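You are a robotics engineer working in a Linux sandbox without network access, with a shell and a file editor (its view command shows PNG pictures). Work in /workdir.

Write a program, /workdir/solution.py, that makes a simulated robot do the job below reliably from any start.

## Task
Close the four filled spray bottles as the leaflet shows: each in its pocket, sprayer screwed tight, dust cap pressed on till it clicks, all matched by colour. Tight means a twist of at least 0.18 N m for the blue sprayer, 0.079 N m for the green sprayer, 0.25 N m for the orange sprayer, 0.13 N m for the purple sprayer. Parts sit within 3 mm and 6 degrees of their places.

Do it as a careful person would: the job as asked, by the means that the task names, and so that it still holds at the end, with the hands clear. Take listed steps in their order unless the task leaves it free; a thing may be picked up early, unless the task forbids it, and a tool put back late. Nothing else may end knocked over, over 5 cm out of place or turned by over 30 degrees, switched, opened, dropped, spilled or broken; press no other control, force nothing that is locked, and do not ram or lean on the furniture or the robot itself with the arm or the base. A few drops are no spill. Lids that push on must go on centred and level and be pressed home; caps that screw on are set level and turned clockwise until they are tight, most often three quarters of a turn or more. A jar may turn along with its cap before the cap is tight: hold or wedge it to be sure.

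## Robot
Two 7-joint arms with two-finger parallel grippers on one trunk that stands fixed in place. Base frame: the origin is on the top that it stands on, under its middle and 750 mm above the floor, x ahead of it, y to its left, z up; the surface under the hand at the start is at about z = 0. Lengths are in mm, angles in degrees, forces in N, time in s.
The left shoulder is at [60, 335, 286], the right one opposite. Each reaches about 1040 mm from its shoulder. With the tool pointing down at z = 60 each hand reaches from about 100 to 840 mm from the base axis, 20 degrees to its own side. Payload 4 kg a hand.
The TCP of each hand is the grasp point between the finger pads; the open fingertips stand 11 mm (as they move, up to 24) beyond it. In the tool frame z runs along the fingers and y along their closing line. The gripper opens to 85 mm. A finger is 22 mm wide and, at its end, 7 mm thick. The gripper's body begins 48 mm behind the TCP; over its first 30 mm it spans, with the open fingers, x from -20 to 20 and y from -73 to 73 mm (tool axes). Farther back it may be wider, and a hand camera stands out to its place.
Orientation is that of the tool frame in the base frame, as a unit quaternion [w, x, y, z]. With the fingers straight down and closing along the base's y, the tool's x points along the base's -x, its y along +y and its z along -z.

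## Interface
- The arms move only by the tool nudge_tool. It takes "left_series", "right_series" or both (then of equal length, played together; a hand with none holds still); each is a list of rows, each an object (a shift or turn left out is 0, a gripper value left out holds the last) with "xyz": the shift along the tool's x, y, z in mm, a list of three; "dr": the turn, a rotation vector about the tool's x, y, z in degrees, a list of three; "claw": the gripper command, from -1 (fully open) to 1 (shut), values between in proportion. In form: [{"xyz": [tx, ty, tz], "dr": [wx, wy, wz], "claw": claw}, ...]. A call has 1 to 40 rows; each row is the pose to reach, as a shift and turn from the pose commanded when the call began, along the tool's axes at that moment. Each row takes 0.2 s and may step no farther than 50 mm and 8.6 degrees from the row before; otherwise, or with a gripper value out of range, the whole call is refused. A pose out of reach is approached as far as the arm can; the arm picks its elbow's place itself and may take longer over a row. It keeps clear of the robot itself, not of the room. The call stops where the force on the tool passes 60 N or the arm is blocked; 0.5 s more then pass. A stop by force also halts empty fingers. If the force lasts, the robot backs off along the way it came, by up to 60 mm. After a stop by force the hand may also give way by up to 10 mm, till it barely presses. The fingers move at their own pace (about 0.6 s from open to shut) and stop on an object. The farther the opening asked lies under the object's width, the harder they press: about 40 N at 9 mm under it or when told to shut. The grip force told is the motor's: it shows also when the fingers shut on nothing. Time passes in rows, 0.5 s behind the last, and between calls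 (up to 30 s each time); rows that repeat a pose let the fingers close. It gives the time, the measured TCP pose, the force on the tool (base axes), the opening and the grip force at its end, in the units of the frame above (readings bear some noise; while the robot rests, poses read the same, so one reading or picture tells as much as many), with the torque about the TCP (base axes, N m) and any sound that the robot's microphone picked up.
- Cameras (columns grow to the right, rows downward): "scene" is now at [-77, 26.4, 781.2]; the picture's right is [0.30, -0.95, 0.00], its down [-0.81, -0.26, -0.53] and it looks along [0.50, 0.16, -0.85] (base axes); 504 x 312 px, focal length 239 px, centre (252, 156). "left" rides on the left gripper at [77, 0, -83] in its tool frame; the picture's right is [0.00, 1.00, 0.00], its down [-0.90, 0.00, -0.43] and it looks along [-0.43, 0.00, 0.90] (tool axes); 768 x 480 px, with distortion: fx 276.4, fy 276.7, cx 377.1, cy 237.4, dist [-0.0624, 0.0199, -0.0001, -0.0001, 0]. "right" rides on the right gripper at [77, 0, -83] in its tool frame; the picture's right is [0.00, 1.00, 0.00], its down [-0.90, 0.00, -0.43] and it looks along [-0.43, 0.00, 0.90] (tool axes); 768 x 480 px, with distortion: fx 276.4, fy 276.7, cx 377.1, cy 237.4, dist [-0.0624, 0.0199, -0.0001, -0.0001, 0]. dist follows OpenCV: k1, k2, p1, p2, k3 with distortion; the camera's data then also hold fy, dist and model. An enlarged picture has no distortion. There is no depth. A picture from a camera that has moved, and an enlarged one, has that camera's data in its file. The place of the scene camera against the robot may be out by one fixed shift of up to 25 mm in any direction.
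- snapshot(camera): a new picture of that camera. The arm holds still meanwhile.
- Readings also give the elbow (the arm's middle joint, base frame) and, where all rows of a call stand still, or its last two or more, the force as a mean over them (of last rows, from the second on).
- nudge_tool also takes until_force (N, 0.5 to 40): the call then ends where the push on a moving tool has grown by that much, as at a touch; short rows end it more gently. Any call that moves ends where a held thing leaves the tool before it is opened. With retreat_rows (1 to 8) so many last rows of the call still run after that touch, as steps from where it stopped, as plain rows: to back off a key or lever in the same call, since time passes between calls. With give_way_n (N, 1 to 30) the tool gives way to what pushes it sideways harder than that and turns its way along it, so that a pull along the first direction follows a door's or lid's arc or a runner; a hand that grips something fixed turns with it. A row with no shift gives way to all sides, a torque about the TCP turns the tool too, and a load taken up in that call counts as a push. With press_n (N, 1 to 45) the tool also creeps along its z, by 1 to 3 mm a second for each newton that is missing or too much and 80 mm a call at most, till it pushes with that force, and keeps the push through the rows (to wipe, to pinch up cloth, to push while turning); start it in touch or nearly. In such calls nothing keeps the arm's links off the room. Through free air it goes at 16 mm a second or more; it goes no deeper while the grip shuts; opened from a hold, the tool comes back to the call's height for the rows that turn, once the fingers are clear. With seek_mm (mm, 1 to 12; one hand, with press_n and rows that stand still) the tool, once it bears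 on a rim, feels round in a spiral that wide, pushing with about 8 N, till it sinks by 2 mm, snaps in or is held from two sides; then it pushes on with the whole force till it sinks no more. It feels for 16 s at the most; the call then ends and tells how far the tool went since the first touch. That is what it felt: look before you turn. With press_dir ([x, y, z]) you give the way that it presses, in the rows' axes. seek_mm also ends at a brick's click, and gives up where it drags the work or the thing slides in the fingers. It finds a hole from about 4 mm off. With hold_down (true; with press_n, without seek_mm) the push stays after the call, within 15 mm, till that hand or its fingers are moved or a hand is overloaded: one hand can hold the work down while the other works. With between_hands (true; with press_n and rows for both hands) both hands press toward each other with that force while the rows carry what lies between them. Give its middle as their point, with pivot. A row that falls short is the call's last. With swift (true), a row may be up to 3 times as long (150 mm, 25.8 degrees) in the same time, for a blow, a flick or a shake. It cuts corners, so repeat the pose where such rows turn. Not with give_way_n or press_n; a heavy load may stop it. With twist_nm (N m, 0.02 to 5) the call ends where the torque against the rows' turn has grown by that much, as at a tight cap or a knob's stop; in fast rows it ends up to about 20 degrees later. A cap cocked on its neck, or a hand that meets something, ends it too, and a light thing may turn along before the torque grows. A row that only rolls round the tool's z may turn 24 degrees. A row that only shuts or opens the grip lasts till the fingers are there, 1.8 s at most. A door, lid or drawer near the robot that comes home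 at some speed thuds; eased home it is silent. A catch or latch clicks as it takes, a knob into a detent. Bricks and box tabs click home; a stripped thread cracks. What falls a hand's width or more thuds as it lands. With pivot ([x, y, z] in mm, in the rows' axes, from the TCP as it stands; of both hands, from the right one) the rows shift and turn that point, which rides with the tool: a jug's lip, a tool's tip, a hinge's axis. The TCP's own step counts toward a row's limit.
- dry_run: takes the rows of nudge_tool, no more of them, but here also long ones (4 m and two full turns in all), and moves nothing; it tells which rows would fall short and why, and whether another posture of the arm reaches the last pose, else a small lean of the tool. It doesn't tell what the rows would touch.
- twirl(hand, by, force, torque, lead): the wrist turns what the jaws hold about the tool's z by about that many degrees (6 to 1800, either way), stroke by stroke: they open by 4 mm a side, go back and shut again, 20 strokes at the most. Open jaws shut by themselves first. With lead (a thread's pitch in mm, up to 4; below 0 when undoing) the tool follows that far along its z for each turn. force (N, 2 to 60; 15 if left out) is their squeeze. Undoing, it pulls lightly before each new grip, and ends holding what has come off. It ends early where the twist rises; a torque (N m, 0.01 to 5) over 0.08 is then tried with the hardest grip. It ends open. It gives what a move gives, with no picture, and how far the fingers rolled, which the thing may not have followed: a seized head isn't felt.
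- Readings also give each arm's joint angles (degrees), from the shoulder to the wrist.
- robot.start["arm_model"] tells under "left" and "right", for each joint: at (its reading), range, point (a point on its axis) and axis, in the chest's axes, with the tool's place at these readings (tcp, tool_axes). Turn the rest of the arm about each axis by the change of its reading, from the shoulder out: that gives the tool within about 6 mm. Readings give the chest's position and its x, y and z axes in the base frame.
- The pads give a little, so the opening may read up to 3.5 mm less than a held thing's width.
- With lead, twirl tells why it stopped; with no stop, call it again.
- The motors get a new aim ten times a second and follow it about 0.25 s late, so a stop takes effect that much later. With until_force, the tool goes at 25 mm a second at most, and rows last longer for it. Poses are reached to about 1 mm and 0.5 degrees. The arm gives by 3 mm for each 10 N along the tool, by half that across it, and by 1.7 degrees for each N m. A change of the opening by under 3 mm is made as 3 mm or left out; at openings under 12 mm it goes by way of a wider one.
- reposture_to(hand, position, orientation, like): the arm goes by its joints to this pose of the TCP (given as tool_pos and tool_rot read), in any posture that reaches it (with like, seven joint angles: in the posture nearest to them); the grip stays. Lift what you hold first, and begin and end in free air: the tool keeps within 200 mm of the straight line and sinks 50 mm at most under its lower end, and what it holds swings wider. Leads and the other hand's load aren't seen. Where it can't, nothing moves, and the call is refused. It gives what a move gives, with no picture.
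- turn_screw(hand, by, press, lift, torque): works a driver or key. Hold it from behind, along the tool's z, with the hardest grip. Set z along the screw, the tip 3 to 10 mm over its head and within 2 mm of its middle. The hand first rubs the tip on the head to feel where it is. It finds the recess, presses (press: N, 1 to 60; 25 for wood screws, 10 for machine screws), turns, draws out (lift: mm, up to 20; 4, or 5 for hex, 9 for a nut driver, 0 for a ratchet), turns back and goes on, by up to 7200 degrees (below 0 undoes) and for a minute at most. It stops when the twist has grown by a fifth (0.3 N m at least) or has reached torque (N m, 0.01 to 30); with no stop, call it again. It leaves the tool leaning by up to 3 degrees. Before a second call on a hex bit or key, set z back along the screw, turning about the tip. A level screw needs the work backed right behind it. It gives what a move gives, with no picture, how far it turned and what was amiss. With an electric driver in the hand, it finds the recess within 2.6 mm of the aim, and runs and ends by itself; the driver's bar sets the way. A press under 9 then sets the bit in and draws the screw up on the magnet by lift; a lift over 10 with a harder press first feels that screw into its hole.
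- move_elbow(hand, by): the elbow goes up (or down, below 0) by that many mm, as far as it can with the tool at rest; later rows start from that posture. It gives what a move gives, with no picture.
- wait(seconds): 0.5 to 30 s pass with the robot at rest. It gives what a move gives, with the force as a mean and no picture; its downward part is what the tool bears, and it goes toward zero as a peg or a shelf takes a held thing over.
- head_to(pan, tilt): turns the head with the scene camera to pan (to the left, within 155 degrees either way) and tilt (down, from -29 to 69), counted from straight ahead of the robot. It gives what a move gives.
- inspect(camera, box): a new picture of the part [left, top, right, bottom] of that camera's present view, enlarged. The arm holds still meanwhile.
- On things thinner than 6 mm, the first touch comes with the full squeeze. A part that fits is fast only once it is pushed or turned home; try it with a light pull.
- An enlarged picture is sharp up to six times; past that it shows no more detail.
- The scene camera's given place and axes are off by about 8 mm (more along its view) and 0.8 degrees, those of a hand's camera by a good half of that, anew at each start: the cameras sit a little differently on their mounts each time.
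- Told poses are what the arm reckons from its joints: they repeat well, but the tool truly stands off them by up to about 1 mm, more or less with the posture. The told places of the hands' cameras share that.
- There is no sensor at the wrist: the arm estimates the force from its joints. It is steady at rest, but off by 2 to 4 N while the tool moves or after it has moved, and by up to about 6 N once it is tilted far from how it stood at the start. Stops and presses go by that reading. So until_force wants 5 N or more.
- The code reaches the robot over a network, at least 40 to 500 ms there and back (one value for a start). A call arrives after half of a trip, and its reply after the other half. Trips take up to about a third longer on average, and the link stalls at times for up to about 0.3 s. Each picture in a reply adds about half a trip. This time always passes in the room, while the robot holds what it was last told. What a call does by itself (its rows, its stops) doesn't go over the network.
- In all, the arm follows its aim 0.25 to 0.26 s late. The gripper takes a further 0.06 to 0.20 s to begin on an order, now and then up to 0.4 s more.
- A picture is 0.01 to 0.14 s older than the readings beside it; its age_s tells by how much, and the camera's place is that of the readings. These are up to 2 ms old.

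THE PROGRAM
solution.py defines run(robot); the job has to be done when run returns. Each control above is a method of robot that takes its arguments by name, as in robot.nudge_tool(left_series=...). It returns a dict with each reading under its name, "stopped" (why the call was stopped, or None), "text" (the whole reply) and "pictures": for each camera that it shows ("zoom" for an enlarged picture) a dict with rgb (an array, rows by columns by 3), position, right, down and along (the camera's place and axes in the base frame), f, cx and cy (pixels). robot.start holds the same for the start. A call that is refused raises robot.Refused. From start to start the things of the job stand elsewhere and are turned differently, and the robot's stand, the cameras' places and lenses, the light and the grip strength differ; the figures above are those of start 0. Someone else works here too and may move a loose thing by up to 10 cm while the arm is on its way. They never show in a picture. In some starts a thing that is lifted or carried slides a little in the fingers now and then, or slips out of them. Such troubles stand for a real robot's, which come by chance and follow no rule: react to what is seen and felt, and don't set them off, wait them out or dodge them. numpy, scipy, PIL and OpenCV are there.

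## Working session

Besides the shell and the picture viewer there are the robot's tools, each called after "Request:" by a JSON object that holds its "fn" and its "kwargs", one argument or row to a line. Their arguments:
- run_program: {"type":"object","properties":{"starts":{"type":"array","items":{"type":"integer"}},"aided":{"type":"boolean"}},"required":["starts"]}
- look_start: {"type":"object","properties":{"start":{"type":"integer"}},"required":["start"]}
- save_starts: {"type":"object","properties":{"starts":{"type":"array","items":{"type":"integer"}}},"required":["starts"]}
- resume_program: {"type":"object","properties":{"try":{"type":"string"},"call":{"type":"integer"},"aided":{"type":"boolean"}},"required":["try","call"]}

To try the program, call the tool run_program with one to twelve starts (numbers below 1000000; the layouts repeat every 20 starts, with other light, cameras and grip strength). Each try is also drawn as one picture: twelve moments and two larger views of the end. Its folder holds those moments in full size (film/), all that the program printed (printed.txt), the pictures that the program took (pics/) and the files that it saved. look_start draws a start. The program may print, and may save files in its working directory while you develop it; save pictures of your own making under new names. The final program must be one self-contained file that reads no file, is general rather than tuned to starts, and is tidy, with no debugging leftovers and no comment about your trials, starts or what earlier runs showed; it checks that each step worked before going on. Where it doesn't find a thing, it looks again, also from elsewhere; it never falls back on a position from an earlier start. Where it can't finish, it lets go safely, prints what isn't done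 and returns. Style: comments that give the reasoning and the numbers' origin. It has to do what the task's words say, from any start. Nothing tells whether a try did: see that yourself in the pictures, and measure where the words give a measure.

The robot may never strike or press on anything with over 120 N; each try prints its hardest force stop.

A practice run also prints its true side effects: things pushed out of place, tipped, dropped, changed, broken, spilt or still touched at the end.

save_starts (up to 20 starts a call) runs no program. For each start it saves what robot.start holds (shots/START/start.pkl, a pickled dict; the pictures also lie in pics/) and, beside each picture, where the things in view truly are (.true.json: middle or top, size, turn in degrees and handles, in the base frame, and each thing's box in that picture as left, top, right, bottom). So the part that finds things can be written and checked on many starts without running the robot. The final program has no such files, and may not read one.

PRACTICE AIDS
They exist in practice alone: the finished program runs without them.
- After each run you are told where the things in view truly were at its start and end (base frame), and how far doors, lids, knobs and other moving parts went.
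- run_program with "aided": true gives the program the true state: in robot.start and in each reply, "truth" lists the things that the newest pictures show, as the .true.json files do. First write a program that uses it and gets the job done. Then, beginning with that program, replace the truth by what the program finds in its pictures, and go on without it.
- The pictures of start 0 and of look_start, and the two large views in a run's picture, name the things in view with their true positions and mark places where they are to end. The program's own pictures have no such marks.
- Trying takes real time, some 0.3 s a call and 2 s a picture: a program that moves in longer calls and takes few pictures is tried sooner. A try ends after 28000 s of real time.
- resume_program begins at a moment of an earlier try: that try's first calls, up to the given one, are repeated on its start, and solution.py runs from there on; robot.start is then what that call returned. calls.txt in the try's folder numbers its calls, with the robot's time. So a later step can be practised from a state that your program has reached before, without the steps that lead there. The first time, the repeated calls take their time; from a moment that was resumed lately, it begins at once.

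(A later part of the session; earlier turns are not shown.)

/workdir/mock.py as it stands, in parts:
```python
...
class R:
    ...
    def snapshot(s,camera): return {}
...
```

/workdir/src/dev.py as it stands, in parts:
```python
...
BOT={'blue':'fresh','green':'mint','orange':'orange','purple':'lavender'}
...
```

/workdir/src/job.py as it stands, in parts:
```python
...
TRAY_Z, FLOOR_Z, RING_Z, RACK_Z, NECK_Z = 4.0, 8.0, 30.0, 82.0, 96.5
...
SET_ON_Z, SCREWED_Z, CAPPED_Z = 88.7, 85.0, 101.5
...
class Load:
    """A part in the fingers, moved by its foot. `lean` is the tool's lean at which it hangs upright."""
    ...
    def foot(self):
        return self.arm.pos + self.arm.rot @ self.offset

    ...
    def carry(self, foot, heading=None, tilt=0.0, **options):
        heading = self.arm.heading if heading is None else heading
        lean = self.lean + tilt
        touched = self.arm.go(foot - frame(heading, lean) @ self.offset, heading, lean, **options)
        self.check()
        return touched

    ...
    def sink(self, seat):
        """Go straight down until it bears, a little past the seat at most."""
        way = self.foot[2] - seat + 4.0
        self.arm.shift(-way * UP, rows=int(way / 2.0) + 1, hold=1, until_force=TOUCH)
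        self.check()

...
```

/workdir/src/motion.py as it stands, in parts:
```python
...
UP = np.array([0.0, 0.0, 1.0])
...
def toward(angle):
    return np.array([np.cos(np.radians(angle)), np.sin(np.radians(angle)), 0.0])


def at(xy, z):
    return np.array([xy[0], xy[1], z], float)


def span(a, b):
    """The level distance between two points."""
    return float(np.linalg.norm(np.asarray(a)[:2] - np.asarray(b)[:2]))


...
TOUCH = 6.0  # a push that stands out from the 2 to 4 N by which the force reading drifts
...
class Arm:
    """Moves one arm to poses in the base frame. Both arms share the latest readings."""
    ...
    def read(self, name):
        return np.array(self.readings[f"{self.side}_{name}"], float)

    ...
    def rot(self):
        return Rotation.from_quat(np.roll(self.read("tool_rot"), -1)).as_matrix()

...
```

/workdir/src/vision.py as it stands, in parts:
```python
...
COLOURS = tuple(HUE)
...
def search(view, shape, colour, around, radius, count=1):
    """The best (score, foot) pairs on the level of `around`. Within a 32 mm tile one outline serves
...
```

```bash
cd /workdir/runs; grep -B26 -A22 "HOOK purple 0.0 93.8" 028_start123/log.txt | cut -c1-180; echo ....; grep -B20 "HOOK purple 0.0 94.6" 028_start123/log.txt | cut -c1-180;  grep -A14 "PIC 54" 028_start114/log.txt | cut -c1-180; cat ../vw.py | head -40; cat ../src/dev.py
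```

```text
INHAND sprayer purple False 0.92 [-0.9  0.6  0.2] err [nan nan nan]
  [314] l n4  [263.3, 456.9, 145.9] h15 l10 j [-59, 17, -36, 127, 14, 50, -2] F [0.2, 0.9, -2.1] Tz -0.13 w 21.8 34.7 ey 434 
  [316] l n5  [262.5, 460.5, 189.9] h15 l10 j [-63, 11, -39, 123, 10, 59, 3] F [-0.4, -0.3, -2.3] Tz -0.05 w 21.8 35.1 ey 401 
  [318] l n4  [263.2, 457.0, 246.0] h15 l10 j [-65, 4, -38, 116, 5, 70, 10] F [0.0, -0.5, -2.2] Tz -0.1 w 21.8 34.4 ey 359 
  [320] l n4  [244.2, 383.8, 245.8] h-2 l10 j [-60, -4, -42, 123, 0, 70, 19] F [1.5, -0.3, -1.2] Tz -0.08 w 21.8 34.6 ey 301 
  [321] l n3  [232.7, 335.9, 245.8] h-13 l10 j [-57, -9, -50, 125, -3, 71, 23] F [1.8, 0.3, -1.2] Tz -0.02 w 21.8 35.4 ey 274 
  [323] l n4  [217.9, 278.2, 246.2] h-26 l10 j [-49, -14, -54, 125, -8, 72, 26] F [3.4, 1.4, -3.0] Tz 0.02 w 21.8 34.9 ey 256 
  [326] l n4  [208.8, 238.4, 246.0] h-35 l10 j [-35, -10, -56, 124, -6, 72, 18] F [1.1, 2.5, 0.0] Tz 0.04 w 21.8 34.8 ey 290 
PIC 40 set_sprayer
INHAND sprayer purple True 1.0 [ 0.1 -0.2 -0. ] err [nan nan nan]
RING purple [201.3 234.3  30. ] 0.69 [-0.1 -0.1  0. ]
  [332] l n5  [208.4, 239.0, 204.2] h-35 l10 j [1, -2, -30, 130, 0, 61, 4] F [3.6, 0.4, -0.7] Tz 0.05 w 21.8 34.7 ey 337 
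  [333] l n4 {'until_force': 6.0} [208.6, 238.3, 188.3] h-35 l10 j [2, 1, -31, 132, 1, 57, 2] F [-0.1, 2.5, 0.2] Tz 0.04 w 21.5 34.7 ey 336 
  [336] l n7 {'until_force': 6.0} [203.1, 233.3, 158.8] h-35 l10 j [4, 5, -32, 136, 3, 50, -3] F [1.4, 0.7, -0.9] Tz 0.02 w 21.1 35.1 ey 334 
  [338] l n8 {'until_force': 6.0} [204.2, 232.2, 129.5] h-35 l10 j [6, 11, -31, 139, 8, 42, -8] F [0.6, -0.5, -0.9] Tz -0.11 w 21.1 35.2 ey 328 
PIC 41 set_sprayer
INHAND sprayer purple True 1.0 [-1.4  0.2  0.2] err [nan nan nan]
FIND bottle purple [200.8 235.1   8. ] 0.97 err [nan nan nan]
  [340] l n3  [205.1, 232.6, 127.6] h-35 l10 j [7, 12, -31, 139, 8, 42, -9] F [1.1, 0.7, -0.7] Tz -0.1 w 21.1 35.0 ey 326 
  [342] l n9 {'until_force': 6.0} [204.6, 233.1, 121.7] h-35 l10 j [8, 13, -30, 140, 9, 40, -10] F [1.8, 1.3, 1.7] Tz 0.02 w 21.1 35.2 ey 324 ['TOUCH']
HOP sprayer purple 93.8
  [344] l n2  [205.5, 233.0, 125.6] h-35 l10 j [7, 12, -31, 139, 9, 41, -10] F [-0.2, 0.9, -0.7] Tz -0.05 w 21.1 34.6 ey 326 
  [345] l n3  [210.5, 229.1, 124.6] h-35 l20 j [11, 20, -29, 131, 10, 51, -13] F [-1.0, -0.2, -1.9] Tz -0.09 w 21.1 35.3 ey 309 
  [347] l n3  [210.7, 228.7, 120.6] h-35 l20 j [11, 22, -29, 131, 11, 51, -13] F [-0.2, -0.7, -1.0] Tz -0.07 w 21.1 34.5 ey 308 
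  [349] l n4  [207.4, 230.7, 120.7] h-36 l20 j [11, 21, -29, 132, 11, 50, -14] F [0.3, 1.7, -1.5] Tz 0.05 w 21.1 34.5 ey 307 
  [351] l n5 {'until_force': 6.0} [207.3, 231.0, 119.1] h-36 l20 j [11, 21, -29, 132, 11, 50, -14] F [1.7, 0.6, -1.9] Tz 0.0 w 21.1 34.7 ey 306 ['TOUCH']
HOOK purple 0.0 93.8 -1.4
  [352] l n3  [205.7, 234.1, 125.6] h-36 l10 j [7, 12, -31, 139, 9, 41, -9] F [0.3, 0.0, -2.6] Tz -0.17 w 21.1 34.5 ey 326 
  [354] l n3  [211.1, 230.1, 123.4] h-36 l20 j [11, 21, -29, 131, 11, 51, -12] F [0.6, 0.6, -1.4] Tz 0.0 w 21.1 35.5 ey 309 
  [355] l n3  [211.5, 229.3, 121.0] h-36 l20 j [11, 21, -29, 131, 11, 51, -13] F [1.8, 1.8, -2.9] Tz 0.08 w 21.1 35.1 ey 307 
  [357] l n5  [208.4, 231.6, 121.0] h-36 l20 j [11, 21, -29, 132, 11, 50, -13] F [1.3, -0.7, 1.2] Tz -0.07 w 21.1 34.5 ey 308 
  [359] l n6 {'until_force': 6.0} [209.0, 231.0, 120.9] h-36 l20 j [11, 21, -29, 132, 11, 50, -13] F [-1.2, -0.9, -1.1] Tz -0.27 w 21.1 35.2 ey 308 ['TOUCH']
HOOK purple 1.2 93.8 0.4
  [360] l n3  [203.8, 233.3, 124.8] h-36 l10 j [8, 12, -31, 140, 9, 41, -10] F [0.2, 2.1, -0.8] Tz -0.11 w 21.1 34.7 ey 326 
  [362] l n3  [210.1, 227.5, 123.1] h-36 l20 j [11, 21, -29, 131, 11, 51, -13] F [0.3, 0.9, -0.9] Tz -0.03 w 21.1 35.0 ey 307 
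  [364] l n3  [210.1, 227.8, 120.5] h-36 l20 j [12, 21, -29, 131, 11, 51, -13] F [-0.6, 1.3, -0.1] Tz -0.02 w 21.1 34.0 ey 306 
  [366] l n5  [207.9, 228.7, 120.4] h-36 l20 j [12, 21, -29, 132, 11, 50, -13] F [2.3, 0.6, 2.2] Tz -0.02 w 21.1 34.9 ey 307 
  [368] l n7 {'until_force': 6.0} [207.8, 229.7, 120.4] h-36 l20 j [11, 21, -29, 132, 11, 50, -13] F [2.2, 1.3, -1.2] Tz -0.02 w 21.1 35.2 ey 307 ['TOUCH']
HOOK purple -1.2 93.8 -0.1
SETBACK the purple sprayer onto its bottle the collar would not go over the neck
  [371] l n14  [203.2, 231.1, 245.6] h-36 l10 j [2, -6, -28, 125, -2, 71, 6] F [-0.3, -0.2, -2.2] Tz -0.09 w 21.1 35.1 ey 338 
  [375] l n14  [263.6, 461.4, 245.6] h15 l10 j [-25, 3, 5, 117, 2, 70, 14] F [1.0, 0.2, -0.9] Tz -0.04 w 21.1 35.0 ey 344 
  [380] l n20 {'until_force': 6.0} [264.1, 460.1, 155.1] h15 l10 j [-25, 12, 6, 127, 2, 51, 14] F [-0.3, -0.6, 1.9] Tz 0.02 w 21.1 35.0 ey 372 
  [384] l n14 {'until_force': 6.0} [264.8, 457.8, 107.7] h15 l10 j [-25, 19, 5, 131, 1, 40, 14] F [0.1, 1.3, 3.2] Tz -0.03 w 21.1 35.1 ey 392 
  [385] l n1  [264.7, 457.9, 106.6] h15 l10 j [-25, 19, 5, 131, 1, 40, 14] F [0.7, 0.4, -0.3] Tz -0.09 w 35.5 0.0 ey 392 
  [387] l n6  [264.5, 457.4, 195.0] h15 l10 j [-24, 7, 6, 123, 2, 59, 14] F [-0.2, 0.2, -1.2] Tz -0.05 w 35.5 0.2 ey 356 
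  [389] l n5  [340.3, 399.9, 300.0] h20 l0 j [-15, -1, -1, 109, 0, 72, -6] F [1.4, 0.7, -1.5] Tz -0.08 w 35.5 0.0 ey 333 
  [391] l n6  [229.2, 490.6, 429.7] h20 l0 j [-24, -12, 15, 94, 3, 98, 19] F [-1.0, 1.9, -0.4] Tz -0.04 w 40.3 0.0 ey 301 
  [394] r n10  [320.3, 59.9, 259.3] h45 l0 j [78, 26, 33, 86, -14, 73, 2] F [0.7, 1.6, -0.9] Tz 0.35 w 40.0 0.0 ey -149 
....
INHAND sprayer purple True 1.0 [ 0.4 -0.1 -0.1] err [nan nan nan]
RING purple [201.5 234.   30. ] 0.69 [ 0.2 -1.5  0. ]
  [449] l n5  [207.9, 238.7, 204.3] h-35 l10 j [5, -2, -26, 130, 0, 61, 4] F [0.3, 0.0, 0.0] Tz -0.11 w 21.5 34.8 ey 337 
  [450] l n4 {'until_force': 6.0} [207.0, 239.1, 188.4] h-35 l10 j [5, 0, -27, 133, 1, 57, 3] F [0.5, -0.8, -2.4] Tz 0.01 w 21.5 34.7 ey 336 
  [453] l n7 {'until_force': 6.0} [203.5, 232.9, 158.9] h-35 l10 j [7, 5, -28, 136, 3, 50, -3] F [1.6, 1.3, -0.4] Tz 0.07 w 21.5 34.7 ey 332 
  [455] l n8 {'until_force': 6.0} [203.4, 233.6, 129.8] h-35 l10 j [9, 10, -28, 139, 6, 42, -7] F [-0.9, 0.6, -2.1] Tz -0.03 w 21.5 34.4 ey 324 
PIC 50 set_sprayer
INHAND sprayer purple True 1.0 [-1.3  0.5  0.2] err [nan nan nan]
FIND bottle purple [200.4 234.1   8. ] 0.95 err [nan nan nan]
  [458] l n3  [203.8, 232.4, 127.8] h-35 l10 j [10, 11, -28, 139, 7, 42, -8] F [0.4, 1.8, -0.8] Tz 0.07 w 21.5 34.4 ey 323 
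  [459] l n3  [203.4, 233.5, 127.8] h-35 l10 j [10, 11, -28, 139, 7, 42, -8] F [-0.7, 0.9, 0.2] Tz -0.04 w 21.5 35.7 ey 324 
  [461] l n9 {'until_force': 6.0} [203.2, 233.8, 122.7] h-35 l10 j [10, 12, -27, 140, 8, 40, -8] F [-0.5, 0.9, -0.4] Tz 0.01 w 21.5 34.6 ey 322 ['TOUCH']
HOP sprayer purple 94.6
  [462] l n2  [204.1, 232.7, 126.7] h-35 l10 j [10, 11, -27, 139, 7, 41, -8] F [0.0, 0.2, -1.8] Tz -0.13 w 21.5 34.5 ey 323 
  [464] l n3  [209.4, 229.0, 125.7] h-35 l20 j [13, 20, -26, 131, 9, 51, -12] F [-1.6, 1.2, -1.3] Tz -0.09 w 21.5 34.5 ey 304 
  [466] l n3  [209.5, 228.9, 121.5] h-35 l20 j [13, 20, -26, 132, 10, 50, -12] F [-0.9, -0.2, 0.1] Tz -0.05 w 21.5 34.8 ey 303 
  [467] l n4  [207.3, 230.7, 121.8] h-35 l20 j [13, 20, -26, 132, 9, 50, -11] F [1.0, -0.5, -0.8] Tz -0.15 w 21.5 34.6 ey 303 
  [470] l n6 {'until_force': 6.0} [205.8, 231.3, 118.0] h-35 l20 j [14, 20, -26, 133, 10, 49, -12] F [0.0, 0.0, -1.2] Tz -0.04 w 21.5 34.9 ey 302 
  [471] l n3 {'until_force': 6.0} [202.3, 233.6, 119.1] h-35 l10 j [11, 12, -27, 140, 8, 39, -10] F [1.2, -0.4, -2.2] Tz -0.04 w 21.5 34.6 ey 320 
  [473] l n6 {'until_force': 6.0} [202.6, 233.1, 114.9] h-35 l10 j [11, 13, -27, 141, 9, 38, -10] F [1.8, 0.4, -0.9] Tz 0.01 w 21.5 35.0 ey 318 ['TOUCH']
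HOOK purple 0.0 94.6 -7.8
PIC 54 set_sprayer
INHAND sprayer green True 0.71 [-0.4 -0.3  0. ] err [nan nan nan]
RING green [258.7 181.4  30. ] 0.7 [0.3 1.3 0. ]
  [497] l n5  [264.8, 185.4, 203.8] h-38 l0 j [22, 1, -13, 127, 0, 52, 4] F [-2.3, 3.2, 2.3] Tz 0.06 w 21.9 35.6 ey 333 
  [499] l n5 {'until_force': 6.0} [263.2, 185.6, 187.4] h-38 l0 j [22, 2, -13, 129, 1, 48, 2] F [-1.6, 2.4, 0.9] Tz 0.02 w 21.9 35.4 ey 329 
  [501] l n7 {'until_force': 6.0} [260.3, 180.5, 157.7] h-38 l0 j [24, 6, -14, 133, 2, 41, -1] F [-3.1, 1.8, 0.7] Tz -0.02 w 21.9 35.5 ey 317 
  [504] l n8 {'until_force': 6.0} [260.7, 179.8, 128.8] h-38 l0 j [28, 11, -10, 136, 3, 34, -2] F [-2.8, 2.3, 1.2] Tz -0.02 w 21.9 35.7 ey 298 
PIC 55 set_sprayer
INHAND sprayer green True 1.0 [-0.2  0.1  0. ] err [nan nan nan]
FIND bottle green [258.5 182.1   8. ] 0.8 err [nan nan nan]
  [506] l n3  [260.3, 181.0, 126.6] h-38 l0 j [28, 11, -10, 136, 4, 33, -2] F [-3.1, 2.0, 0.9] Tz 0.08 w 21.9 36.3 ey 297 
  [508] l n3  [259.4, 180.4, 126.7] h-38 l0 j [28, 11, -10, 136, 4, 33, -3] F [-2.9, 2.5, 0.8] Tz 0.08 w 21.9 36.0 ey 298 
  [509] l n9 {'until_force': 6.0} [259.6, 180.0, 123.5] h-38 l0 j [28, 12, -10, 136, 4, 32, -3] F [-3.5, 2.4, 2.0] Tz 0.01 w 21.9 35.8 ey 295 ['TOUCH']
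HOP sprayer green 96.4
  [511] l n2  [260.2, 181.2, 127.9] h-38 l0 j [28, 11, -10, 136, 3, 34, -2] F [-5.3, 2.6, 0.0] Tz 0.04 w 21.9 35.5 ey 298 
import sys,pickle,glob,numpy as np,cv2
from PIL import Image
def load(f):
    p=pickle.load(open(f,'rb')); p['rgb']=cv2.imdecode(p['rgb'],cv2.IMREAD_UNCHANGED); return p
def mont(ims,cols=None,out='pics/m.png',w=None):
    n=len(ims); cols=cols or (1 if n==1 else 2 if n<=4 else 3 if n<=9 else 4)
    w=w or min(768,1728//cols); h=int(w*ims[0].shape[0]/ims[0].shape[1])
    ims=[cv2.resize(np.ascontiguousarray(i),(w,h),interpolation=cv2.INTER_AREA) for i in ims]
    while len(ims)%cols: ims.append(ims[0]*0)
    Image.fromarray(np.vstack([np.hstack(ims[i:i+cols]) for i in range(0,len(ims),cols)])).save(out)
if __name__=='__main__':
    fs=[f for a in sys.argv[1:] for f in sorted(glob.glob(a))]; print(fs)
    mont([load(f)['rgb'][::-1,::-1] for f in fs])

import pickle, sys
np.set_printoptions(suppress=True,precision=2,linewidth=200)
_LOGF=open('log.txt','w')
TRUE={}
BOT={'blue':'fresh','green':'mint','orange':'orange','purple':'lavender'}
def note(*a):
    print(*a,file=_LOGF,flush=True)
def LOG(arm, rows, options, reply):
    s=arm.side
    extra=[l[:170] for l in reply['text'].split('\n') if l and not l.startswith(('left_','right_','chest','head','time','left joints','right joints','stops so far','hardest press'))]
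    extra=['TOUCH' if 'as much as was asked' in l else l for l in extra]
    note(f"  [{reply['time']:.0f}] {s[0]} n{len(rows)}", options or '', reply[s+'_tool_pos'], 'h%.0f l%.0f'%(arm.heading,arm.lean), 'j',[round(j) for j in reply[s+'_joint angles']],'F',reply[s+'_force'],'Tz',reply[s+'_wrist_torque'][2],'w',reply[s+'_grip_width'],reply[s+'_gripper_force'],'ey',round(reply[s+'_elbow'][1]), extra or '')
NPIC=[0]
def keep(reply, arm, name, mount=None, gain=1.0):
    NPIC[0]+=1
    TRUE.clear(); TRUE.update({t['name']:{k:t.get(k) for k in ('centre','yaw','tilt','foot_top_z')} for t in reply.get('truth') or []})
    p=dict(list(reply['pictures'].values())[0]); p['truth']=reply.get('truth'); p['tool']=(arm.pos,arm.rot,arm.width); p['side']=arm.side; p['mount']=mount; p['gain']=gain
    p['rgb']=cv2.imencode('.png',p['rgb'])[1]
    if name!='yaw': pickle.dump(p,open(f'{NPIC[0]:03d}_{name}.pkl','wb')); note('PIC',NPIC[0],name)
    return reply
def truth_error(kind,colour,foot):
    kind=kind.replace('capped ','')
    n,h={'bottle':(BOT[colour]+' cleaner bottle',44.2),'sprayer':(colour+' sprayer',-24.8),'cap':(colour+' dust cap',14.2)}[kind]
    if n not in TRUE: return np.full(3,np.nan)
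    return (foot-(np.array(TRUE[n]['centre'])-h*UP)).round(1)
def yaw_note(robot,arm,colour):
    if 'truth' not in robot.start: return
    keep(robot.snapshot(camera=arm.side),arm,'yaw')
    a,b=TRUE.get(BOT[colour]+' cleaner bottle'),TRUE.get(colour+' sprayer')
    note('YAW',colour,a and (a['centre'],a['tilt']),a and b and (a['yaw']-b['yaw'])%360, TRUE.get('capping block',{}).get('centre'), 'by', a and a['yaw'])
```

```bash
cd /workdir/runs; grep -h "^HOOK" 02[3-8]_start*/log.txt | awk '{print $3, ($5<-5.4?"ok":"fail")}' | sort | uniq -c; grep -h "^HOP sprayer" 02[3-8]_start*/log.txt | awk '{print ($4<92?"in":"rim")}' | sort | uniq -c; grep "^HOOK" 02[3-8]_start*/log.txt | awk '$5>-5.4' 
```

```text
      3 -1.2 fail
     61 0.0 fail
     23 0.0 ok
      3 1.2 fail
     24 in
    137 rim
024_start40/log.txt:HOOK purple 0.0 95.8 [2.6 0.3 0.9] [-1.8 -0.4 -0.4] [-1.7  0.4 -3.6] -7.3
024_start41/log.txt:HOOK green 0.0 96.1 [ 2.5 -0.4  0.8] [-1.5 -0.2 -0.3] [-2.2  0.  -3.2] -7.4
024_start41/log.txt:HOOK purple 0.0 95.8 [ 2.3 -0.1  0.4] [-0.9  0.1  0.5] [-2.4 -0.4 -3.4] -7.5
024_start42/log.txt:HOOK green 0.0 96.3 [ 2.6 -0.6  0.4] [-1.4 -0.   0.2] [-2.   0.5 -4.1] -8.1
024_start42/log.txt:HOOK purple 0.0 96.2 [2.  0.4 0.2] [-1.  -0.3  0.2] [-3.1  0.5 -3.8] -7.9
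024_start42/log.txt:HOOK blue 0.0 96.2 [1.4 0.2 1. ] [-1.  -0.3 -0.1] [-2.5  0.3 -3.5] -7.6
024_start42/log.txt:HOOK orange 0.0 96.3 [2.  0.6 0.3] [-0.9 -0.8  0.2] [-2.2  0.1 -3.2] -7.7
024_start44/log.txt:HOOK green 0.0 96.2 [ 3.  -0.2 -0.2] [-1.4 -0.1  0.2] [-2.4 -0.2 -3.5] -7.4
024_start44/log.txt:HOOK purple 0.0 96.5 [ 2.6 -0.4  0.5] [-1.4  0.2  0.2] [-2.9  0.5 -3.3] -7.9
024_start44/log.txt:HOOK blue 0.0 96.3 [ 2.2 -0.3  0.4] [-1.6  0.5 -0.3] [-2.3 -0.2 -3.1] -7.4
024_start44/log.txt:HOOK orange 0.0 95.8 [1.9 0.1 0.7] [-0.9  0.2  0.3] [-2.2 -0.1 -3.8] -7.6
024_start46/log.txt:HOOK purple 0.0 96.2 [ 2.1 -0.   0.3] [-1.4 -0.4 -0. ] [-3.1  0.5 -3.6] -7.5
024_start49/log.txt:HOOK purple 0.0 96.3 [2.8 0.2 0.1] [-1.8 -0.6 -0.1] [-2.1 -0.1 -3.3] -7.8
024_start49/log.txt:HOOK blue 0.0 96.1 [3.1 0.1 0.1] [-1.1 -0.8 -0.2] [-2.8  0.2 -4.1] -8.2
024_start51/log.txt:HOOK green 0.0 96.1 [ 3.1  0.7 -0.2] [-1.3 -0.  -0.2] [-2.3 -0.  -2.8] -7.7
024_start51/log.txt:HOOK blue 0.0 95.9 [ 2.5 -0.3  0.5] [-1.3  0.2 -0.5] [-3.  -0.1 -3. ] -7.4
024_start52/log.txt:HOOK blue 0.0 96.5 [ 2.9 -0.   0.7] [-2.1  0.4 -0.7] [-2.1 -0.4 -2.6] -7.9
024_start55/log.txt:HOOK green 0.0 95.8 [2.8 0.2 0.9] [-1.1 -0.4 -0.2] [-2.4  0.6 -3.2] -7.2
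024_start55/log.txt:HOOK purple 0.0 96.5 [ 2.5 -0.3  0.5] [-1.4 -0.1  0.4] [-2.2  0.5 -3.7] -7.7
024_start55/log.txt:HOOK blue 0.0 96.1 [ 2.9 -0.2  0.7] [-1.5 -0.3  0.2] [-2.6  0.2 -3.3] -7.4
024_start57/log.txt:HOOK green 0.0 96.3 [ 2.8  0.4 -0.1] [-1.2  0.1  0.3] [-2.4 -0.5 -3.3] -7.4
024_start58/log.txt:HOOK green 0.0 96.4 [ 2.4 -1.3  1.1] [-1.3  1.1  0.1] [-2.5 -0.8 -4.1] -8.4
024_start58/log.txt:HOOK blue 0.0 95.2 [2.2 0.1 0. ] [-1.3 -0.4  0.2] [-2.2  0.5 -3.4] -7.4
025_start60/log.txt:HOOK purple 0.0 96.0 [ 2.2 -0.1  1.1] [-1.2  0.1 -0.6] [-2.5 -0.2 -4. ] -7.1
025_start60/log.txt:HOOK blue 0.0 96.3 [ 2.8  0.4 -0.2] [-2.   0.1  0.7] [-2.4  0.  -4.1] -7.3
025_start60/log.txt:HOOK orange 0.0 95.1 [1.8 0.2 0.4] [-1.4 -0.5  0.8] [-2.1  0.1 -3.3] -7.2
025_start61/log.txt:HOOK green 0.0 95.9 [ 2.1 -0.1  0. ] [-0.8 -0.2 -0.1] [-2.8  0.1 -3.7] -7.3
025_start61/log.txt:HOOK purple 0.0 96.1 [1.7 0.1 0.2] [-1.2 -0.5  0.3] [-2.1 -0.1 -3.8] -7.6
025_start61/log.txt:HOOK blue 0.0 94.7 [ 2.2 -0.2 -0. ] [-1.4 -0.3 -0.2] [-2.8  0.  -3. ] -7.3
025_start63/log.txt:HOOK green 0.0 96.0 [ 2.6  0.1 -0. ] [-0.7 -0.2 -0. ] [-2.7 -0.4 -3.1] -7.2
025_start63/log.txt:HOOK purple 0.0 96.3 [2.3 0.1 0.6] [-0.7 -0.4 -0.5] [-2.7  0.1 -3.5] -7.8
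025_start65/log.txt:HOOK purple 0.0 95.4 [ 2.9 -0.3  0.9] [-1.2 -0.  -0.3] [-3.2  0.  -3.3] -7.6
025_start67/log.txt:HOOK green 0.0 96.0 [ 2.5 -0.4  0.5] [-0.8  0.2  0. ] [-3.1 -0.5 -3.8] -7.5
025_start67/log.txt:HOOK blue 0.0 95.8 [2.7 0.4 0.1] [-0.9 -0.1  0.1] [-2.7  0.6 -0.9] -0.9
025_start67/log.txt:HOOK blue 1.2 95.8 [ 2.2 -0.5  0.7] [-0.7  0.   1.2] [-1.   0.1  1.3] 0.8
025_start67/log.txt:HOOK blue -1.2 95.8 [ 2.6 -0.2  0.3] [-1.2 -0.   0.9] [-0.7  0.2  0.4] -0.6
025_start67/log.txt:HOOK orange 0.0 96.2 [2.3 0.2 0.2] [-1.9 -0.5 -0.1] [-2.2  0.4 -3.1] -7.4
025_start69/log.txt:HOOK green 0.0 96.4 [3.2 0.1 0.6] [-1.9 -0.1 -0. ] [-2.5  0.3 -3.3] -7.3
025_start69/log.txt:HOOK purple 0.0 96.3 [2.4 0.1 0. ] [-0.6  0.  -0.1] [-2.8 -0.1 -2.8] -7.4
025_start69/log.txt:HOOK orange 0.0 96.0 [2.3 0.5 0.4] [-1.2 -0.2  0.2] [-3.1 -0.6 -3.8] -7.4
025_start73/log.txt:HOOK green 0.0 96.4 [3.4 0.2 0.2] [-1.2 -0.   0.2] [-2.6 -0.  -3.1] -7.5
025_start73/log.txt:HOOK purple 0.0 96.1 [ 2.5 -1.   0.1] [-1.7  0.2  0.2] [-2.1  0.3 -3.6] -7.4
025_start78/log.txt:HOOK green 0.0 96.4 [ 2.3 -0.2  0.2] [-0.9  0.3  0.1] [-3.3 -0.4 -3. ] -7.6
025_start78/log.txt:HOOK blue 0.0 96.4 [ 1.4 -0.   0.6] [-0.5 -0.5  0.5] [-2.9  0.4 -3.7] -7.5
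025_start78/log.txt:HOOK orange 0.0 96.0 [ 2.7 -0.1  0.5] [-1.1  0.2  0.2] [-2.5 -0.1 -3.2] -7.5
026_start82/log.txt:HOOK blue 0.0 96.1 [ 2.2 -0.7  0. ] [-0.9  0.1  0.2] [-2.5  0.7 -3.7] -7.4
026_start84/log.txt:HOOK green 0.0 95.8 [3.  0.4 0.8] [-1.2 -0.3 -0.2] [-2.4 -0.3 -3.4] -7.6
026_start84/log.txt:HOOK purple 0.0 95.6 [ 2.3 -0.2 -0.3] [-1.   0.6  0.4] [-2.4 -0.1 -3.5] -7.1
026_start84/log.txt:HOOK blue 0.0 95.4 [ 2.1 -0.  -0. ] [-1.2 -0.6 -0.1] [-2.4  0.5 -3.8] -7.3
026_start84/log.txt:HOOK orange 0.0 95.8 [2.5 0.8 0.2] [-1.8 -1.  -0.4] [-2.1  0.4 -2.3] -7.5
026_start86/log.txt:HOOK purple 0.0 96.1 [2.3 0.4 0.7] [-1.7 -0.2  0.3] [-2.  -0.2 -3.9] -7.1
026_start88/log.txt:HOOK blue 0.0 96.3 [2.5 0.4 0.8] [-1.2  0.   0.5] [-2.8 -0.6 -4.1] -7.7
026_start88/log.txt:HOOK orange 0.0 96.4 [2.  0.2 0.3] [-0.7 -0.4  0.1] [-2.  -0.1 -3.2] -7.6
026_start89/log.txt:HOOK green 0.0 96.1 [ 2.3 -0.5  0.5] [-0.3  0.1 -0.2] [-3.2  0.1 -3.6] -7.4
026_start89/log.txt:HOOK purple 0.0 95.8 [ 2.5 -0.1  0. ] [-1.6  0.4 -0.1] [-2.2  0.8 -3.5] -7.4
026_start90/log.txt:HOOK green 0.0 95.9 [2.4 0.1 0.4] [-1.1  0.2 -0.1] [-2.6  0.2 -3.5] -7.4
026_start90/log.txt:HOOK orange 0.0 96.3 [2.1 0.2 0.2] [-1.1  0.6 -0.1] [-2.3 -0.3 -3.2] -7.6
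026_start91/log.txt:HOOK orange 0.0 95.5 [1.8 0.  0.4] [-1.   0.   0.2] [-2.3 -0.4 -3.2] -7.1
026_start98/log.txt:HOOK green 0.0 96.0 [2.4 0.  0.1] [-1.1  0.6 -0. ] [-3.  -0.4 -3.2] -7.8
026_start98/log.txt:HOOK purple 0.0 96.0 [ 2.7 -0.3  0. ] [-1.6  0.6 -0.1] [-2.1 -0.2 -3.2] -7.4
026_start98/log.txt:HOOK orange 0.0 95.8 [ 2.5 -0.2 -0.2] [-1.4 -0.1  0.2] [-2.3 -0.2 -3.2] -7.5
028_start114/log.txt:HOOK green 0.0 95.6 0.1
028_start114/log.txt:HOOK green 1.2 95.6 0.8
028_start114/log.txt:HOOK green -1.2 95.6 0.4
028_start123/log.txt:HOOK purple 0.0 93.8 -1.4
028_start123/log.txt:HOOK purple 1.2 93.8 0.4
028_start123/log.txt:HOOK purple -1.2 93.8 -0.1
```

```bash
cd /workdir/runs; awk '{print substr($0,1,150)}' 028_start114/calls.txt | grep -n "" | sed -n '1,3p'; python3 - <<'E'
import re
for r,a,b in (('028_start114',380,400),('028_start123',336,350),('028_start114',174,183)):
    print(r)
    for l in open(r+'/calls.txt'):
        m=re.search(r'([\d.]+) ?s',l)
        if m and a<=float(m.group(1))<=b: print(l[:130].rstrip())
E
cat ../src/x_drop.py; cat ../build.sh
```

```text
1:1 3.1 s nudge_tool
2:2 6.5 s nudge_tool
3:3 8.7 s nudge_tool
028_start114
185 380.8 s nudge_tool
186 383.3 s nudge_tool
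187 383.8 s snapshot
188 385.7 s nudge_tool
189 387.2 s nudge_tool
190 388.9 s nudge_tool
191 390.2 s nudge_tool
192 391.9 s nudge_tool
193 393.4 s nudge_tool
194 395.1 s nudge_tool
195 397.0 s nudge_tool
196 398.6 s nudge_tool
028_start123
181 338.2 s nudge_tool
182 338.6 s snapshot
183 340.5 s nudge_tool
184 342.5 s nudge_tool
185 343.8 s nudge_tool
186 345.4 s nudge_tool
187 347.0 s nudge_tool
188 348.7 s nudge_tool
028_start114
87 174.6 s nudge_tool
88 175.0 s snapshot
89 177.7 s nudge_tool
90 178.1 s snapshot
91 181.9 s nudge_tool

def run(robot):
    job = Job(robot)
    rnd = np.random.default_rng(int(abs(robot.start["left_tool_pos"][0]) * 1000 + abs(robot.start["right_tool_pos"][1]) * 10))
    job.find_block()
    arm = job.use(job.left)
    job.calibrate(arm)
    for colour in job.survey_rack("sprayer", COLOURS):
        for again in range(3):
            try:
                if ("sprayer", colour) not in job.place:
                    break
                load, heading = job.take_from_rack("sprayer", colour, 3.5, 90.0)
                job.hole[colour] = load.origin
                start, h = load.foot, rnd.uniform(45, 72)
                load.carry(start + 35 * UP, step=18.0, hold=0)
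                load.carry(start + h * UP - 3.5 * (h - 35) / 45 * toward(job.row - 90.0) + rnd.uniform(-1.5, 1.5, 3), tilt=rnd.uniform(-6, 6), step=18.0, hold=0)
                arm.grip(SIZE["sprayer"] + 3.0)
                job.load = None
                job.let_go()
                note("DROP", colour, round(h))
                job.stand_up(colour)
                note("RESULT", colour, ("sprayer", colour) in job.place)
            except Setback as why:
                note("SETBACK", colour, why)
                job.load = None
                with suppress(Setback):
                    job.let_go()
# sh build.sh -> development build with logging; sh build.sh final -> the tidy program
if [ "$1" = final ]; then cat src/motion.py src/vision.py src/job.py | grep -v '# dev$' > solution.py
else cat src/motion.py src/vision.py src/dev.py src/job.py > solution.py; fi
```

```bash
cd /workdir; cat > src/x_hook.py <<'E'

def run(robot):
    rd = dict(robot.start, snapped=False)
    arm = Arm(robot, "left", rd)
    def truth(tag):
        r = robot.snapshot(camera="left")
        T = {t['name']: t for t in r['truth']}
        c = min((c for c in COLOURS if c + ' sprayer' in T), key=lambda c: span(T[c + ' sprayer']['centre'], arm.pos))
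        s, b = T[c + ' sprayer'], T.get(BOT[c] + ' cleaner bottle')
        print(tag, c, 'tcp', arm.pos, 'h %.1f l %.1f' % (arm.heading, arm.lean), 'F', arm.read('force'), 'w', arm.width)
        print('    S', {k: v for k, v in s.items() if k not in ('name', 'box')})
        print('    B', b and {k: v for k, v in b.items() if k not in ('name', 'box')})
        return r
    r = truth('rim')
    robot.inspect(camera="left", box=[280, 200, 480, 400])
E
cat src/motion.py src/vision.py src/dev.py src/job.py src/x_hook.py > solution.py
```

```text
(no output)
```

Request:
{"fn": "resume_program", "kwargs": {
  "try": "028_start114",
  "call": 190,
  "aided": true
}}

```text
start 114: the program ran to its end; ended at 390 s after 2 calls; force stops 0; side effects: spilled 37 ml or g; batch green sprayer is still touched; something was spilt; picture: runs/029_start114/film.png
truly, at the start (base frame, mm): fresh cleaner bottle middle [229.0, 56.0, 48.0], turned -1.0 degrees; mint cleaner bottle middle [327.0, 55.0, 48.0], turned 39.0 degrees; orange cleaner bottle middle [228.0, -4.0, 48.0], turned 79.0 degrees; lavender cleaner bottle middle [326.0, -5.0, 48.0], turned 119.0 degrees; blue sprayer middle [195.0, 411.0, 57.0], turned -94.0 degrees; blue dust cap middle [149.0, 464.0, 96.0], turned -4.0 degrees; green sprayer middle [295.0, 404.0, 57.0], turned -94.0 degrees; green dust cap middle [198.0, 461.0, 96.0], turned -4.0 degrees; orange sprayer middle [145.0, 414.0, 57.0], turned -94.0 degrees; orange dust cap middle [248.0, 458.0, 96.0], turned -4.0 degrees; purple sprayer middle [245.0, 408.0, 57.0], turned -94.0 degrees; purple dust cap middle [298.0, 454.0, 96.0], turned -4.0 degrees; green sprayer button middle [295.0, 404.0, 114.0], slid to -0.0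 (shut 0.0, open 6.0); purple sprayer button middle [245.0, 408.0, 114.0], slid to -0.0 (shut 0.0, open 6.0); blue sprayer button middle [195.0, 411.0, 114.0], slid to -0.0 (shut 0.0, open 6.0); capping leaflet middle [538.0, 215.0, 133.0], turned -93.0 degrees
truly, at the end (base frame, mm): fresh cleaner bottle middle [259.0, 257.0, 52.0], turned -46.0 degrees; mint cleaner bottle middle [259.0, 182.0, 52.0], turned -2.0 degrees; orange cleaner bottle middle [156.0, 231.0, 49.0], turned 134.0 degrees; lavender cleaner bottle middle [184.0, 181.0, 52.0], turned 68.0 degrees; green sprayer middle [261.0, 182.0, 72.0], turned -127.0 degrees; orange sprayer middle [145.0, 414.0, 57.0], turned -94.0 degrees; orange dust cap middle [248.0, 458.0, 96.0], turned -4.0 degrees; purple sprayer middle [245.0, 408.0, 57.0], turned -94.0 degrees; purple dust cap middle [298.0, 454.0, 96.0], turned -4.0 degrees; green sprayer button middle [260.0, 182.0, 128.0], slid to -0.0 (shut 0.0, open 6.0); capping block middle [221.0, 219.0, 15.0], turned -90.0 degrees; filled bottle tray middle [278.0, 26.0, 6.0], turned -91.0 degrees; dust cap middle [372.0, -277.0, 112.0], turned -70.0 degrees; dust cap middle [295.0, -248.0, 112.0], turned 40.0 degrees; white spray button middle [372.0, -277.0, 113.0], slid to -0.0 (shut 0.0, open 6.0); black spray button middle [295.0, -248.0, 113.0], slid to -0.0 (shut 0.0, open 6.0)
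truly, parts that move: green sprayer button slides from 0 (shut) to 6 (open) mm: -0 at the start, -0 to -0 on the way, -0 at the end; purple sprayer button slides from 0 (shut) to 6 (open) mm: -0 at the start, -0 to -0 on the way, -0 at the end; blue sprayer button slides from 0 (shut) to 6 (open) mm: -0 at the start, -0 to -0 on the way, -0 at the end; black spray button slides from 0 (shut) to 6 (open) mm: -0 at the start, -0 to -0 on the way, -0 at the end; white spray button slides from 0 (shut) to 6 (open) mm: -0 at the start, -0 to -0 on the way, -0 at the end
rim green tcp [261.4 181.6 122.7] h -37.6 l -0.1 F [-2.9  2.4  0.6] w 21.9
    S {'centre': [261.0, 182.0, 72.0], 'size': [22.0, 22.0, 95.0], 'yaw': -127.0, 'tilt': 0, 'foot_top_z': [24.0, 119.0]}
    B {'centre': [259.0, 182.0, 52.0], 'size': [39.0, 39.0, 88.0], 'yaw': -2.0, 'tilt': 0, 'foot_top_z': [8.0, 97.0]}
```

```bash
cd /workdir; cat > src/x_hook.py <<'E'

def run(robot):
    rd = dict(robot.start, snapped=False)
    arm = Arm(robot, "left", rd)
    def truth(tag):
        r = robot.snapshot(camera="left")
        T = {t['name']: t for t in r['truth']}
        c = min((c for c in COLOURS if c + ' sprayer' in T), key=lambda c: span(T[c + ' sprayer']['centre'], arm.pos))
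        s, b = T[c + ' sprayer'], T.get(BOT[c] + ' cleaner bottle')
        print(tag, 'rel', np.round([(self.foot - xy0) @ out, (self.foot - xy0) @ across, self.foot[2] - rim], 1), 'F', arm.read('force'), 'w', arm.width, 'S', s['centre'], s['tilt'], 'B', b and (b['centre'], b['tilt']))
    xy0 = np.array(XY)
    self = Load(arm, "sprayer", "green", xy0, LEAN)
    self.offset = arm.rot.T @ (xy0 - arm.pos)
    xy = xy0
    rim, out, across = self.foot[2], toward(self.arm.heading), toward(self.arm.heading + 90.0)
    truth('rim')
    for aside, deeper, wider in TRY:
        aim = at(xy + aside * across, rim - deeper)
        self.carry(aim + 4.0 * UP)
        self.carry(aim + (2.5 + wider/2) * out + 4.0 * UP, tilt=10.0)
        self.carry(aim + (2.5 + wider/2) * out + 0.3 * UP, tilt=10.0, step=2.0); truth('dip')
        self.carry(aim - (1.5 + wider) * out, tilt=10.0, step=1.0, hold=0); truth('back')
        self.carry(aim - (2.5 + wider) * out - 3.5 * UP, tilt=10.0, step=1.0, until_force=TOUCH); truth('down')
        if self.foot[2] < aim[2] - 2.0:
            self.carry(at(xy, self.foot[2] - 0.5), until_force=TOUCH)
            self.sink(rim - (NECK_Z - SET_ON_Z))
        truth('end')
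        if self.foot[2] < rim - 0.7 * (NECK_Z - SET_ON_Z):
            return
TRY=[(0,0,2.0),(1.2,0,2.0),(-1.2,0,2.0)]
XY=(259.7,182.5,95.6); LEAN=0.0
E
cat src/motion.py src/vision.py src/dev.py src/job.py src/x_hook.py > solution.py
```

```text
(no output)
```

Request:
{"fn": "resume_program", "kwargs": {
  "try": "028_start114",
  "call": 190,
  "aided": true
}}

```text
start 114: the program ran to its end; ended at 428 s after 30 calls; force stops 0; side effects: spilled 37 ml or g; batch green sprayer is still touched; something was spilt; picture: runs/030_start114/film.png
truly, at the start (base frame, mm): fresh cleaner bottle middle [229.0, 56.0, 48.0], turned -1.0 degrees; mint cleaner bottle middle [327.0, 55.0, 48.0], turned 39.0 degrees; orange cleaner bottle middle [228.0, -4.0, 48.0], turned 79.0 degrees; lavender cleaner bottle middle [326.0, -5.0, 48.0], turned 119.0 degrees; blue sprayer middle [195.0, 411.0, 57.0], turned -94.0 degrees; blue dust cap middle [149.0, 464.0, 96.0], turned -4.0 degrees; green sprayer middle [295.0, 404.0, 57.0], turned -94.0 degrees; green dust cap middle [198.0, 461.0, 96.0], turned -4.0 degrees; orange sprayer middle [145.0, 414.0, 57.0], turned -94.0 degrees; orange dust cap middle [248.0, 458.0, 96.0], turned -4.0 degrees; purple sprayer middle [245.0, 408.0, 57.0], turned -94.0 degrees; purple dust cap middle [298.0, 454.0, 96.0], turned -4.0 degrees; green sprayer button middle [295.0, 404.0, 114.0], slid to -0.0 (shut 0.0, open 6.0); purple sprayer button middle [245.0, 408.0, 114.0], slid to -0.0 (shut 0.0, open 6.0); blue sprayer button middle [195.0, 411.0, 114.0], slid to -0.0 (shut 0.0, open 6.0); capping leaflet middle [538.0, 215.0, 133.0], turned -93.0 degrees
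truly, at the end (base frame, mm): fresh cleaner bottle middle [259.0, 257.0, 52.0], turned -46.0 degrees; mint cleaner bottle middle [259.0, 182.0, 52.0], turned -1.0 degrees; orange cleaner bottle middle [156.0, 231.0, 49.0], turned 134.0 degrees; lavender cleaner bottle middle [184.0, 181.0, 52.0], turned 68.0 degrees; green sprayer middle [260.0, 182.0, 64.0], turned -128.0 degrees; orange dust cap middle [248.0, 458.0, 96.0], turned -4.0 degrees; purple sprayer middle [245.0, 408.0, 57.0], turned -94.0 degrees; purple dust cap middle [298.0, 454.0, 96.0], turned -4.0 degrees; green sprayer button middle [260.0, 182.0, 121.0], slid to -0.0 (shut 0.0, open 6.0); capping block middle [221.0, 219.0, 15.0], turned -90.0 degrees; filled bottle tray middle [278.0, 26.0, 6.0], turned -91.0 degrees; dust cap middle [372.0, -277.0, 112.0], turned -70.0 degrees; dust cap middle [295.0, -248.0, 112.0], turned 40.0 degrees; white spray button middle [372.0, -277.0, 113.0], slid to -0.0 (shut 0.0, open 6.0); black spray button middle [295.0, -248.0, 113.0], slid to -0.0 (shut 0.0, open 6.0); sprayer middle [372.0, -277.0, 56.0], turned -70.0 degrees
truly, parts that move: green sprayer button slides from 0 (shut) to 6 (open) mm: -0 at the start, -0 to -0 on the way, -0 at the end; purple sprayer button slides from 0 (shut) to 6 (open) mm: -0 at the start, -0 to -0 on the way, -0 at the end; blue sprayer button slides from 0 (shut) to 6 (open) mm: -0 at the start, -0 to -0 on the way, -0 at the end; white spray button slides from 0 (shut) to 6 (open) mm: -0 at the start, -0 to -0 on the way, -0 at the end; black spray button slides from 0 (shut) to 6 (open) mm: -0 at the start, -0 to -0 on the way, -0 at the end
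rim rel [0. 0. 0.] F [-2.9  2.4  0.6] w 21.9 S [261.0, 182.0, 72.0] 0 B ([259.0, 182.0, 52.0], 0)
dip rel [3.9 0.4 0.9] F [-3.5  3.2  1.7] w 21.9 S [261.0, 183.0, 73.0] 10 B ([260.0, 181.0, 53.0], 1)
back rel [-3.6  0.4  0.9] F [-1.8  2.4  1.8] w 21.9 S [254.0, 186.0, 73.0] 10 B ([257.0, 183.0, 53.0], 3)
down rel [-3.5  0.1  0.2] F [-2.3  2.2 -1. ] w 21.9 S [255.0, 187.0, 72.0] 10 B ([258.0, 183.0, 53.0], 1)
end rel [-3.5  0.1  0.2] F [-2.3  2.2 -1. ] w 21.9 S [255.0, 187.0, 72.0] 10 B ([258.0, 183.0, 53.0], 1)
dip rel [3.4 0.9 0.4] F [-2.4  2.2  1.4] w 21.9 S [261.0, 183.0, 72.0] 10 B ([260.0, 181.0, 53.0], 1)
back rel [-2.7  1.3  1. ] F [-2.8 -0.1  1.4] w 21.9 S [256.0, 187.0, 73.0] 10 B ([257.0, 183.0, 53.0], 3)
down rel [-2.4  1.1  0.9] F [-3.7  1.7  1.6] w 21.9 S [256.0, 187.0, 73.0] 10 B ([258.0, 183.0, 53.0], 2)
end rel [-2.4  1.1  0.9] F [-3.7  1.7  1.6] w 21.9 S [256.0, 187.0, 73.0] 10 B ([258.0, 183.0, 53.0], 2)
dip rel [ 3.2 -0.7  0.6] F [-3.1  0.7 -0.1] w 21.9 S [260.0, 182.0, 73.0] 10 B ([259.0, 181.0, 52.0], 1)
back rel [-3.  -1.3  0.1] F [-2.   0.7 -1.7] w 21.9 S [254.0, 185.0, 72.0] 10 B ([258.0, 182.0, 52.0], 1)
down rel [-4.4 -1.6 -3.6] F [-3.2  1.1  0.8] w 21.9 S [253.0, 186.0, 68.0] 10 B ([258.0, 183.0, 53.0], 1)
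end rel [-0.7 -0.5 -7.3] F [-3.3  3.1  1. ] w 21.9 S [260.0, 182.0, 64.0] 1 B ([259.0, 182.0, 52.0], 1)
```

```bash
cd /workdir; sed -i 's/^TRY=.*/TRY=[(0,0,0.0),(1.5,-0.3,1.0),(-1.5,-0.3,1.0),(0,-0.3,2.5)]/; s/^XY=.*/XY=(200.8,235.1,93.8); LEAN=10.0/' src/x_hook.py; cat src/motion.py src/vision.py src/dev.py src/job.py src/x_hook.py > solution.py
```

```text
(no output)
```

Request:
{"fn": "resume_program", "kwargs": {
  "try": "028_start123",
  "call": 184,
  "aided": true
}}

```text
start 123: the program ran to its end; ended at 358 s after 12 calls; force stops 0; side effects: batch purple sprayer is still touched; picture: runs/031_start123/film.png
truly, at the start (base frame, mm): fresh cleaner bottle middle [217.0, 124.0, 48.0], turned -15.0 degrees; mint cleaner bottle middle [311.0, 99.0, 48.0], turned 25.0 degrees; orange cleaner bottle middle [202.0, 66.0, 48.0], turned 65.0 degrees; lavender cleaner bottle middle [296.0, 41.0, 48.0], turned 105.0 degrees; blue sprayer middle [211.0, 443.0, 57.0], turned -74.0 degrees; green sprayer middle [308.0, 470.0, 57.0], turned -74.0 degrees; green dust cap middle [198.0, 491.0, 96.0], turned 16.0 degrees; orange sprayer middle [163.0, 429.0, 57.0], turned -74.0 degrees; orange dust cap middle [246.0, 504.0, 96.0], turned 16.0 degrees; purple sprayer middle [259.0, 456.0, 57.0], turned -74.0 degrees; purple dust cap middle [294.0, 518.0, 96.0], turned 16.0 degrees; green sprayer button middle [308.0, 470.0, 114.0], slid to -0.0 (shut 0.0, open 6.0); purple sprayer button middle [259.0, 456.0, 114.0], slid to -0.0 (shut 0.0, open 6.0); blue sprayer button middle [211.0, 443.0, 114.0], slid to -0.0 (shut 0.0, open 6.0); capping leaflet middle [561.0, 129.0, 133.0], turned -105.0 degrees; dust cap middle [295.0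, -198.0, 112.0], turned 40.0 degrees
truly, at the end (base frame, mm): fresh cleaner bottle middle [277.0, 310.0, 52.0], turned -61.0 degrees; mint cleaner bottle middle [277.0, 236.0, 52.0], turned -19.0 degrees; orange cleaner bottle middle [202.0, 310.0, 52.0], turned 20.0 degrees; lavender cleaner bottle middle [202.0, 235.0, 52.0], turned 61.0 degrees; blue sprayer middle [211.0, 443.0, 57.0], turned -74.0 degrees; green sprayer middle [277.0, 236.0, 64.0], turned -115.0 degrees; green dust cap middle [198.0, 491.0, 96.0], turned 16.0 degrees; orange dust cap middle [246.0, 504.0, 96.0], turned 16.0 degrees; purple sprayer middle [203.0, 235.0, 64.0], turned -113.0 degrees; purple dust cap middle [294.0, 518.0, 96.0], turned 16.0 degrees; purple sprayer button middle [203.0, 234.0, 121.0], slid to -0.0 (shut 0.0, open 6.0); green sprayer button middle [277.0, 236.0, 121.0], slid to -0.0 (shut 0.0, open 6.0); capping block middle [239.0, 272.0, 15.0], turned -90.0 degrees; filled bottle tray middle [256.0, 82.0, 6.0], turned -105.0 degrees; blue sprayer button middle [211.0, 443.0, 114.0], slid to -0.0 (shut 0.0, open 6.0); dust cap middle [372.0, -227.0, 112.0], turned -70.0 degrees
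truly, parts that move: green sprayer button slides from 0 (shut) to 6 (open) mm: -0 at the start, -0 to -0 on the way, -0 at the end; purple sprayer button slides from 0 (shut) to 6 (open) mm: -0 at the start, -0 to -0 on the way, -0 at the end; blue sprayer button slides from 0 (shut) to 6 (open) mm: -0 at the start, -0 to -0 on the way, -0 at the end; white spray button slides from 0 (shut) to 6 (open) mm: -0 at the start, -0 to -0 on the way, -0 at the end; black spray button slides from 0 (shut) to 6 (open) mm: -0 at the start, -0 to -0 on the way, -0 at the end
rim rel [0. 0. 0.] F [1.8 1.3 1.7] w 21.1 S [203.0, 235.0, 72.0] 0 B ([201.0, 236.0, 52.0], 0)
dip rel [ 2.6 -0.   0.2] F [-0.3  1.2  0.2] w 21.1 S [202.0, 235.0, 72.0] 10 B ([202.0, 235.0, 52.0], 1)
back rel [-1.2 -0.5  0.4] F [ 0.8  1.9 -1.2] w 21.1 S [198.0, 237.0, 72.0] 10 B ([201.0, 236.0, 53.0], 1)
down rel [-3.   0.5 -4.1] F [-0.2 -1.1 -1.2] w 21.1 S [197.0, 239.0, 68.0] 10 B ([201.0, 236.0, 52.0], 1)
end rel [ 0. -0. -7.] F [0.5 1.8 1.3] w 21.1 S [203.0, 235.0, 64.0] 0 B ([202.0, 235.0, 52.0], 0)
```

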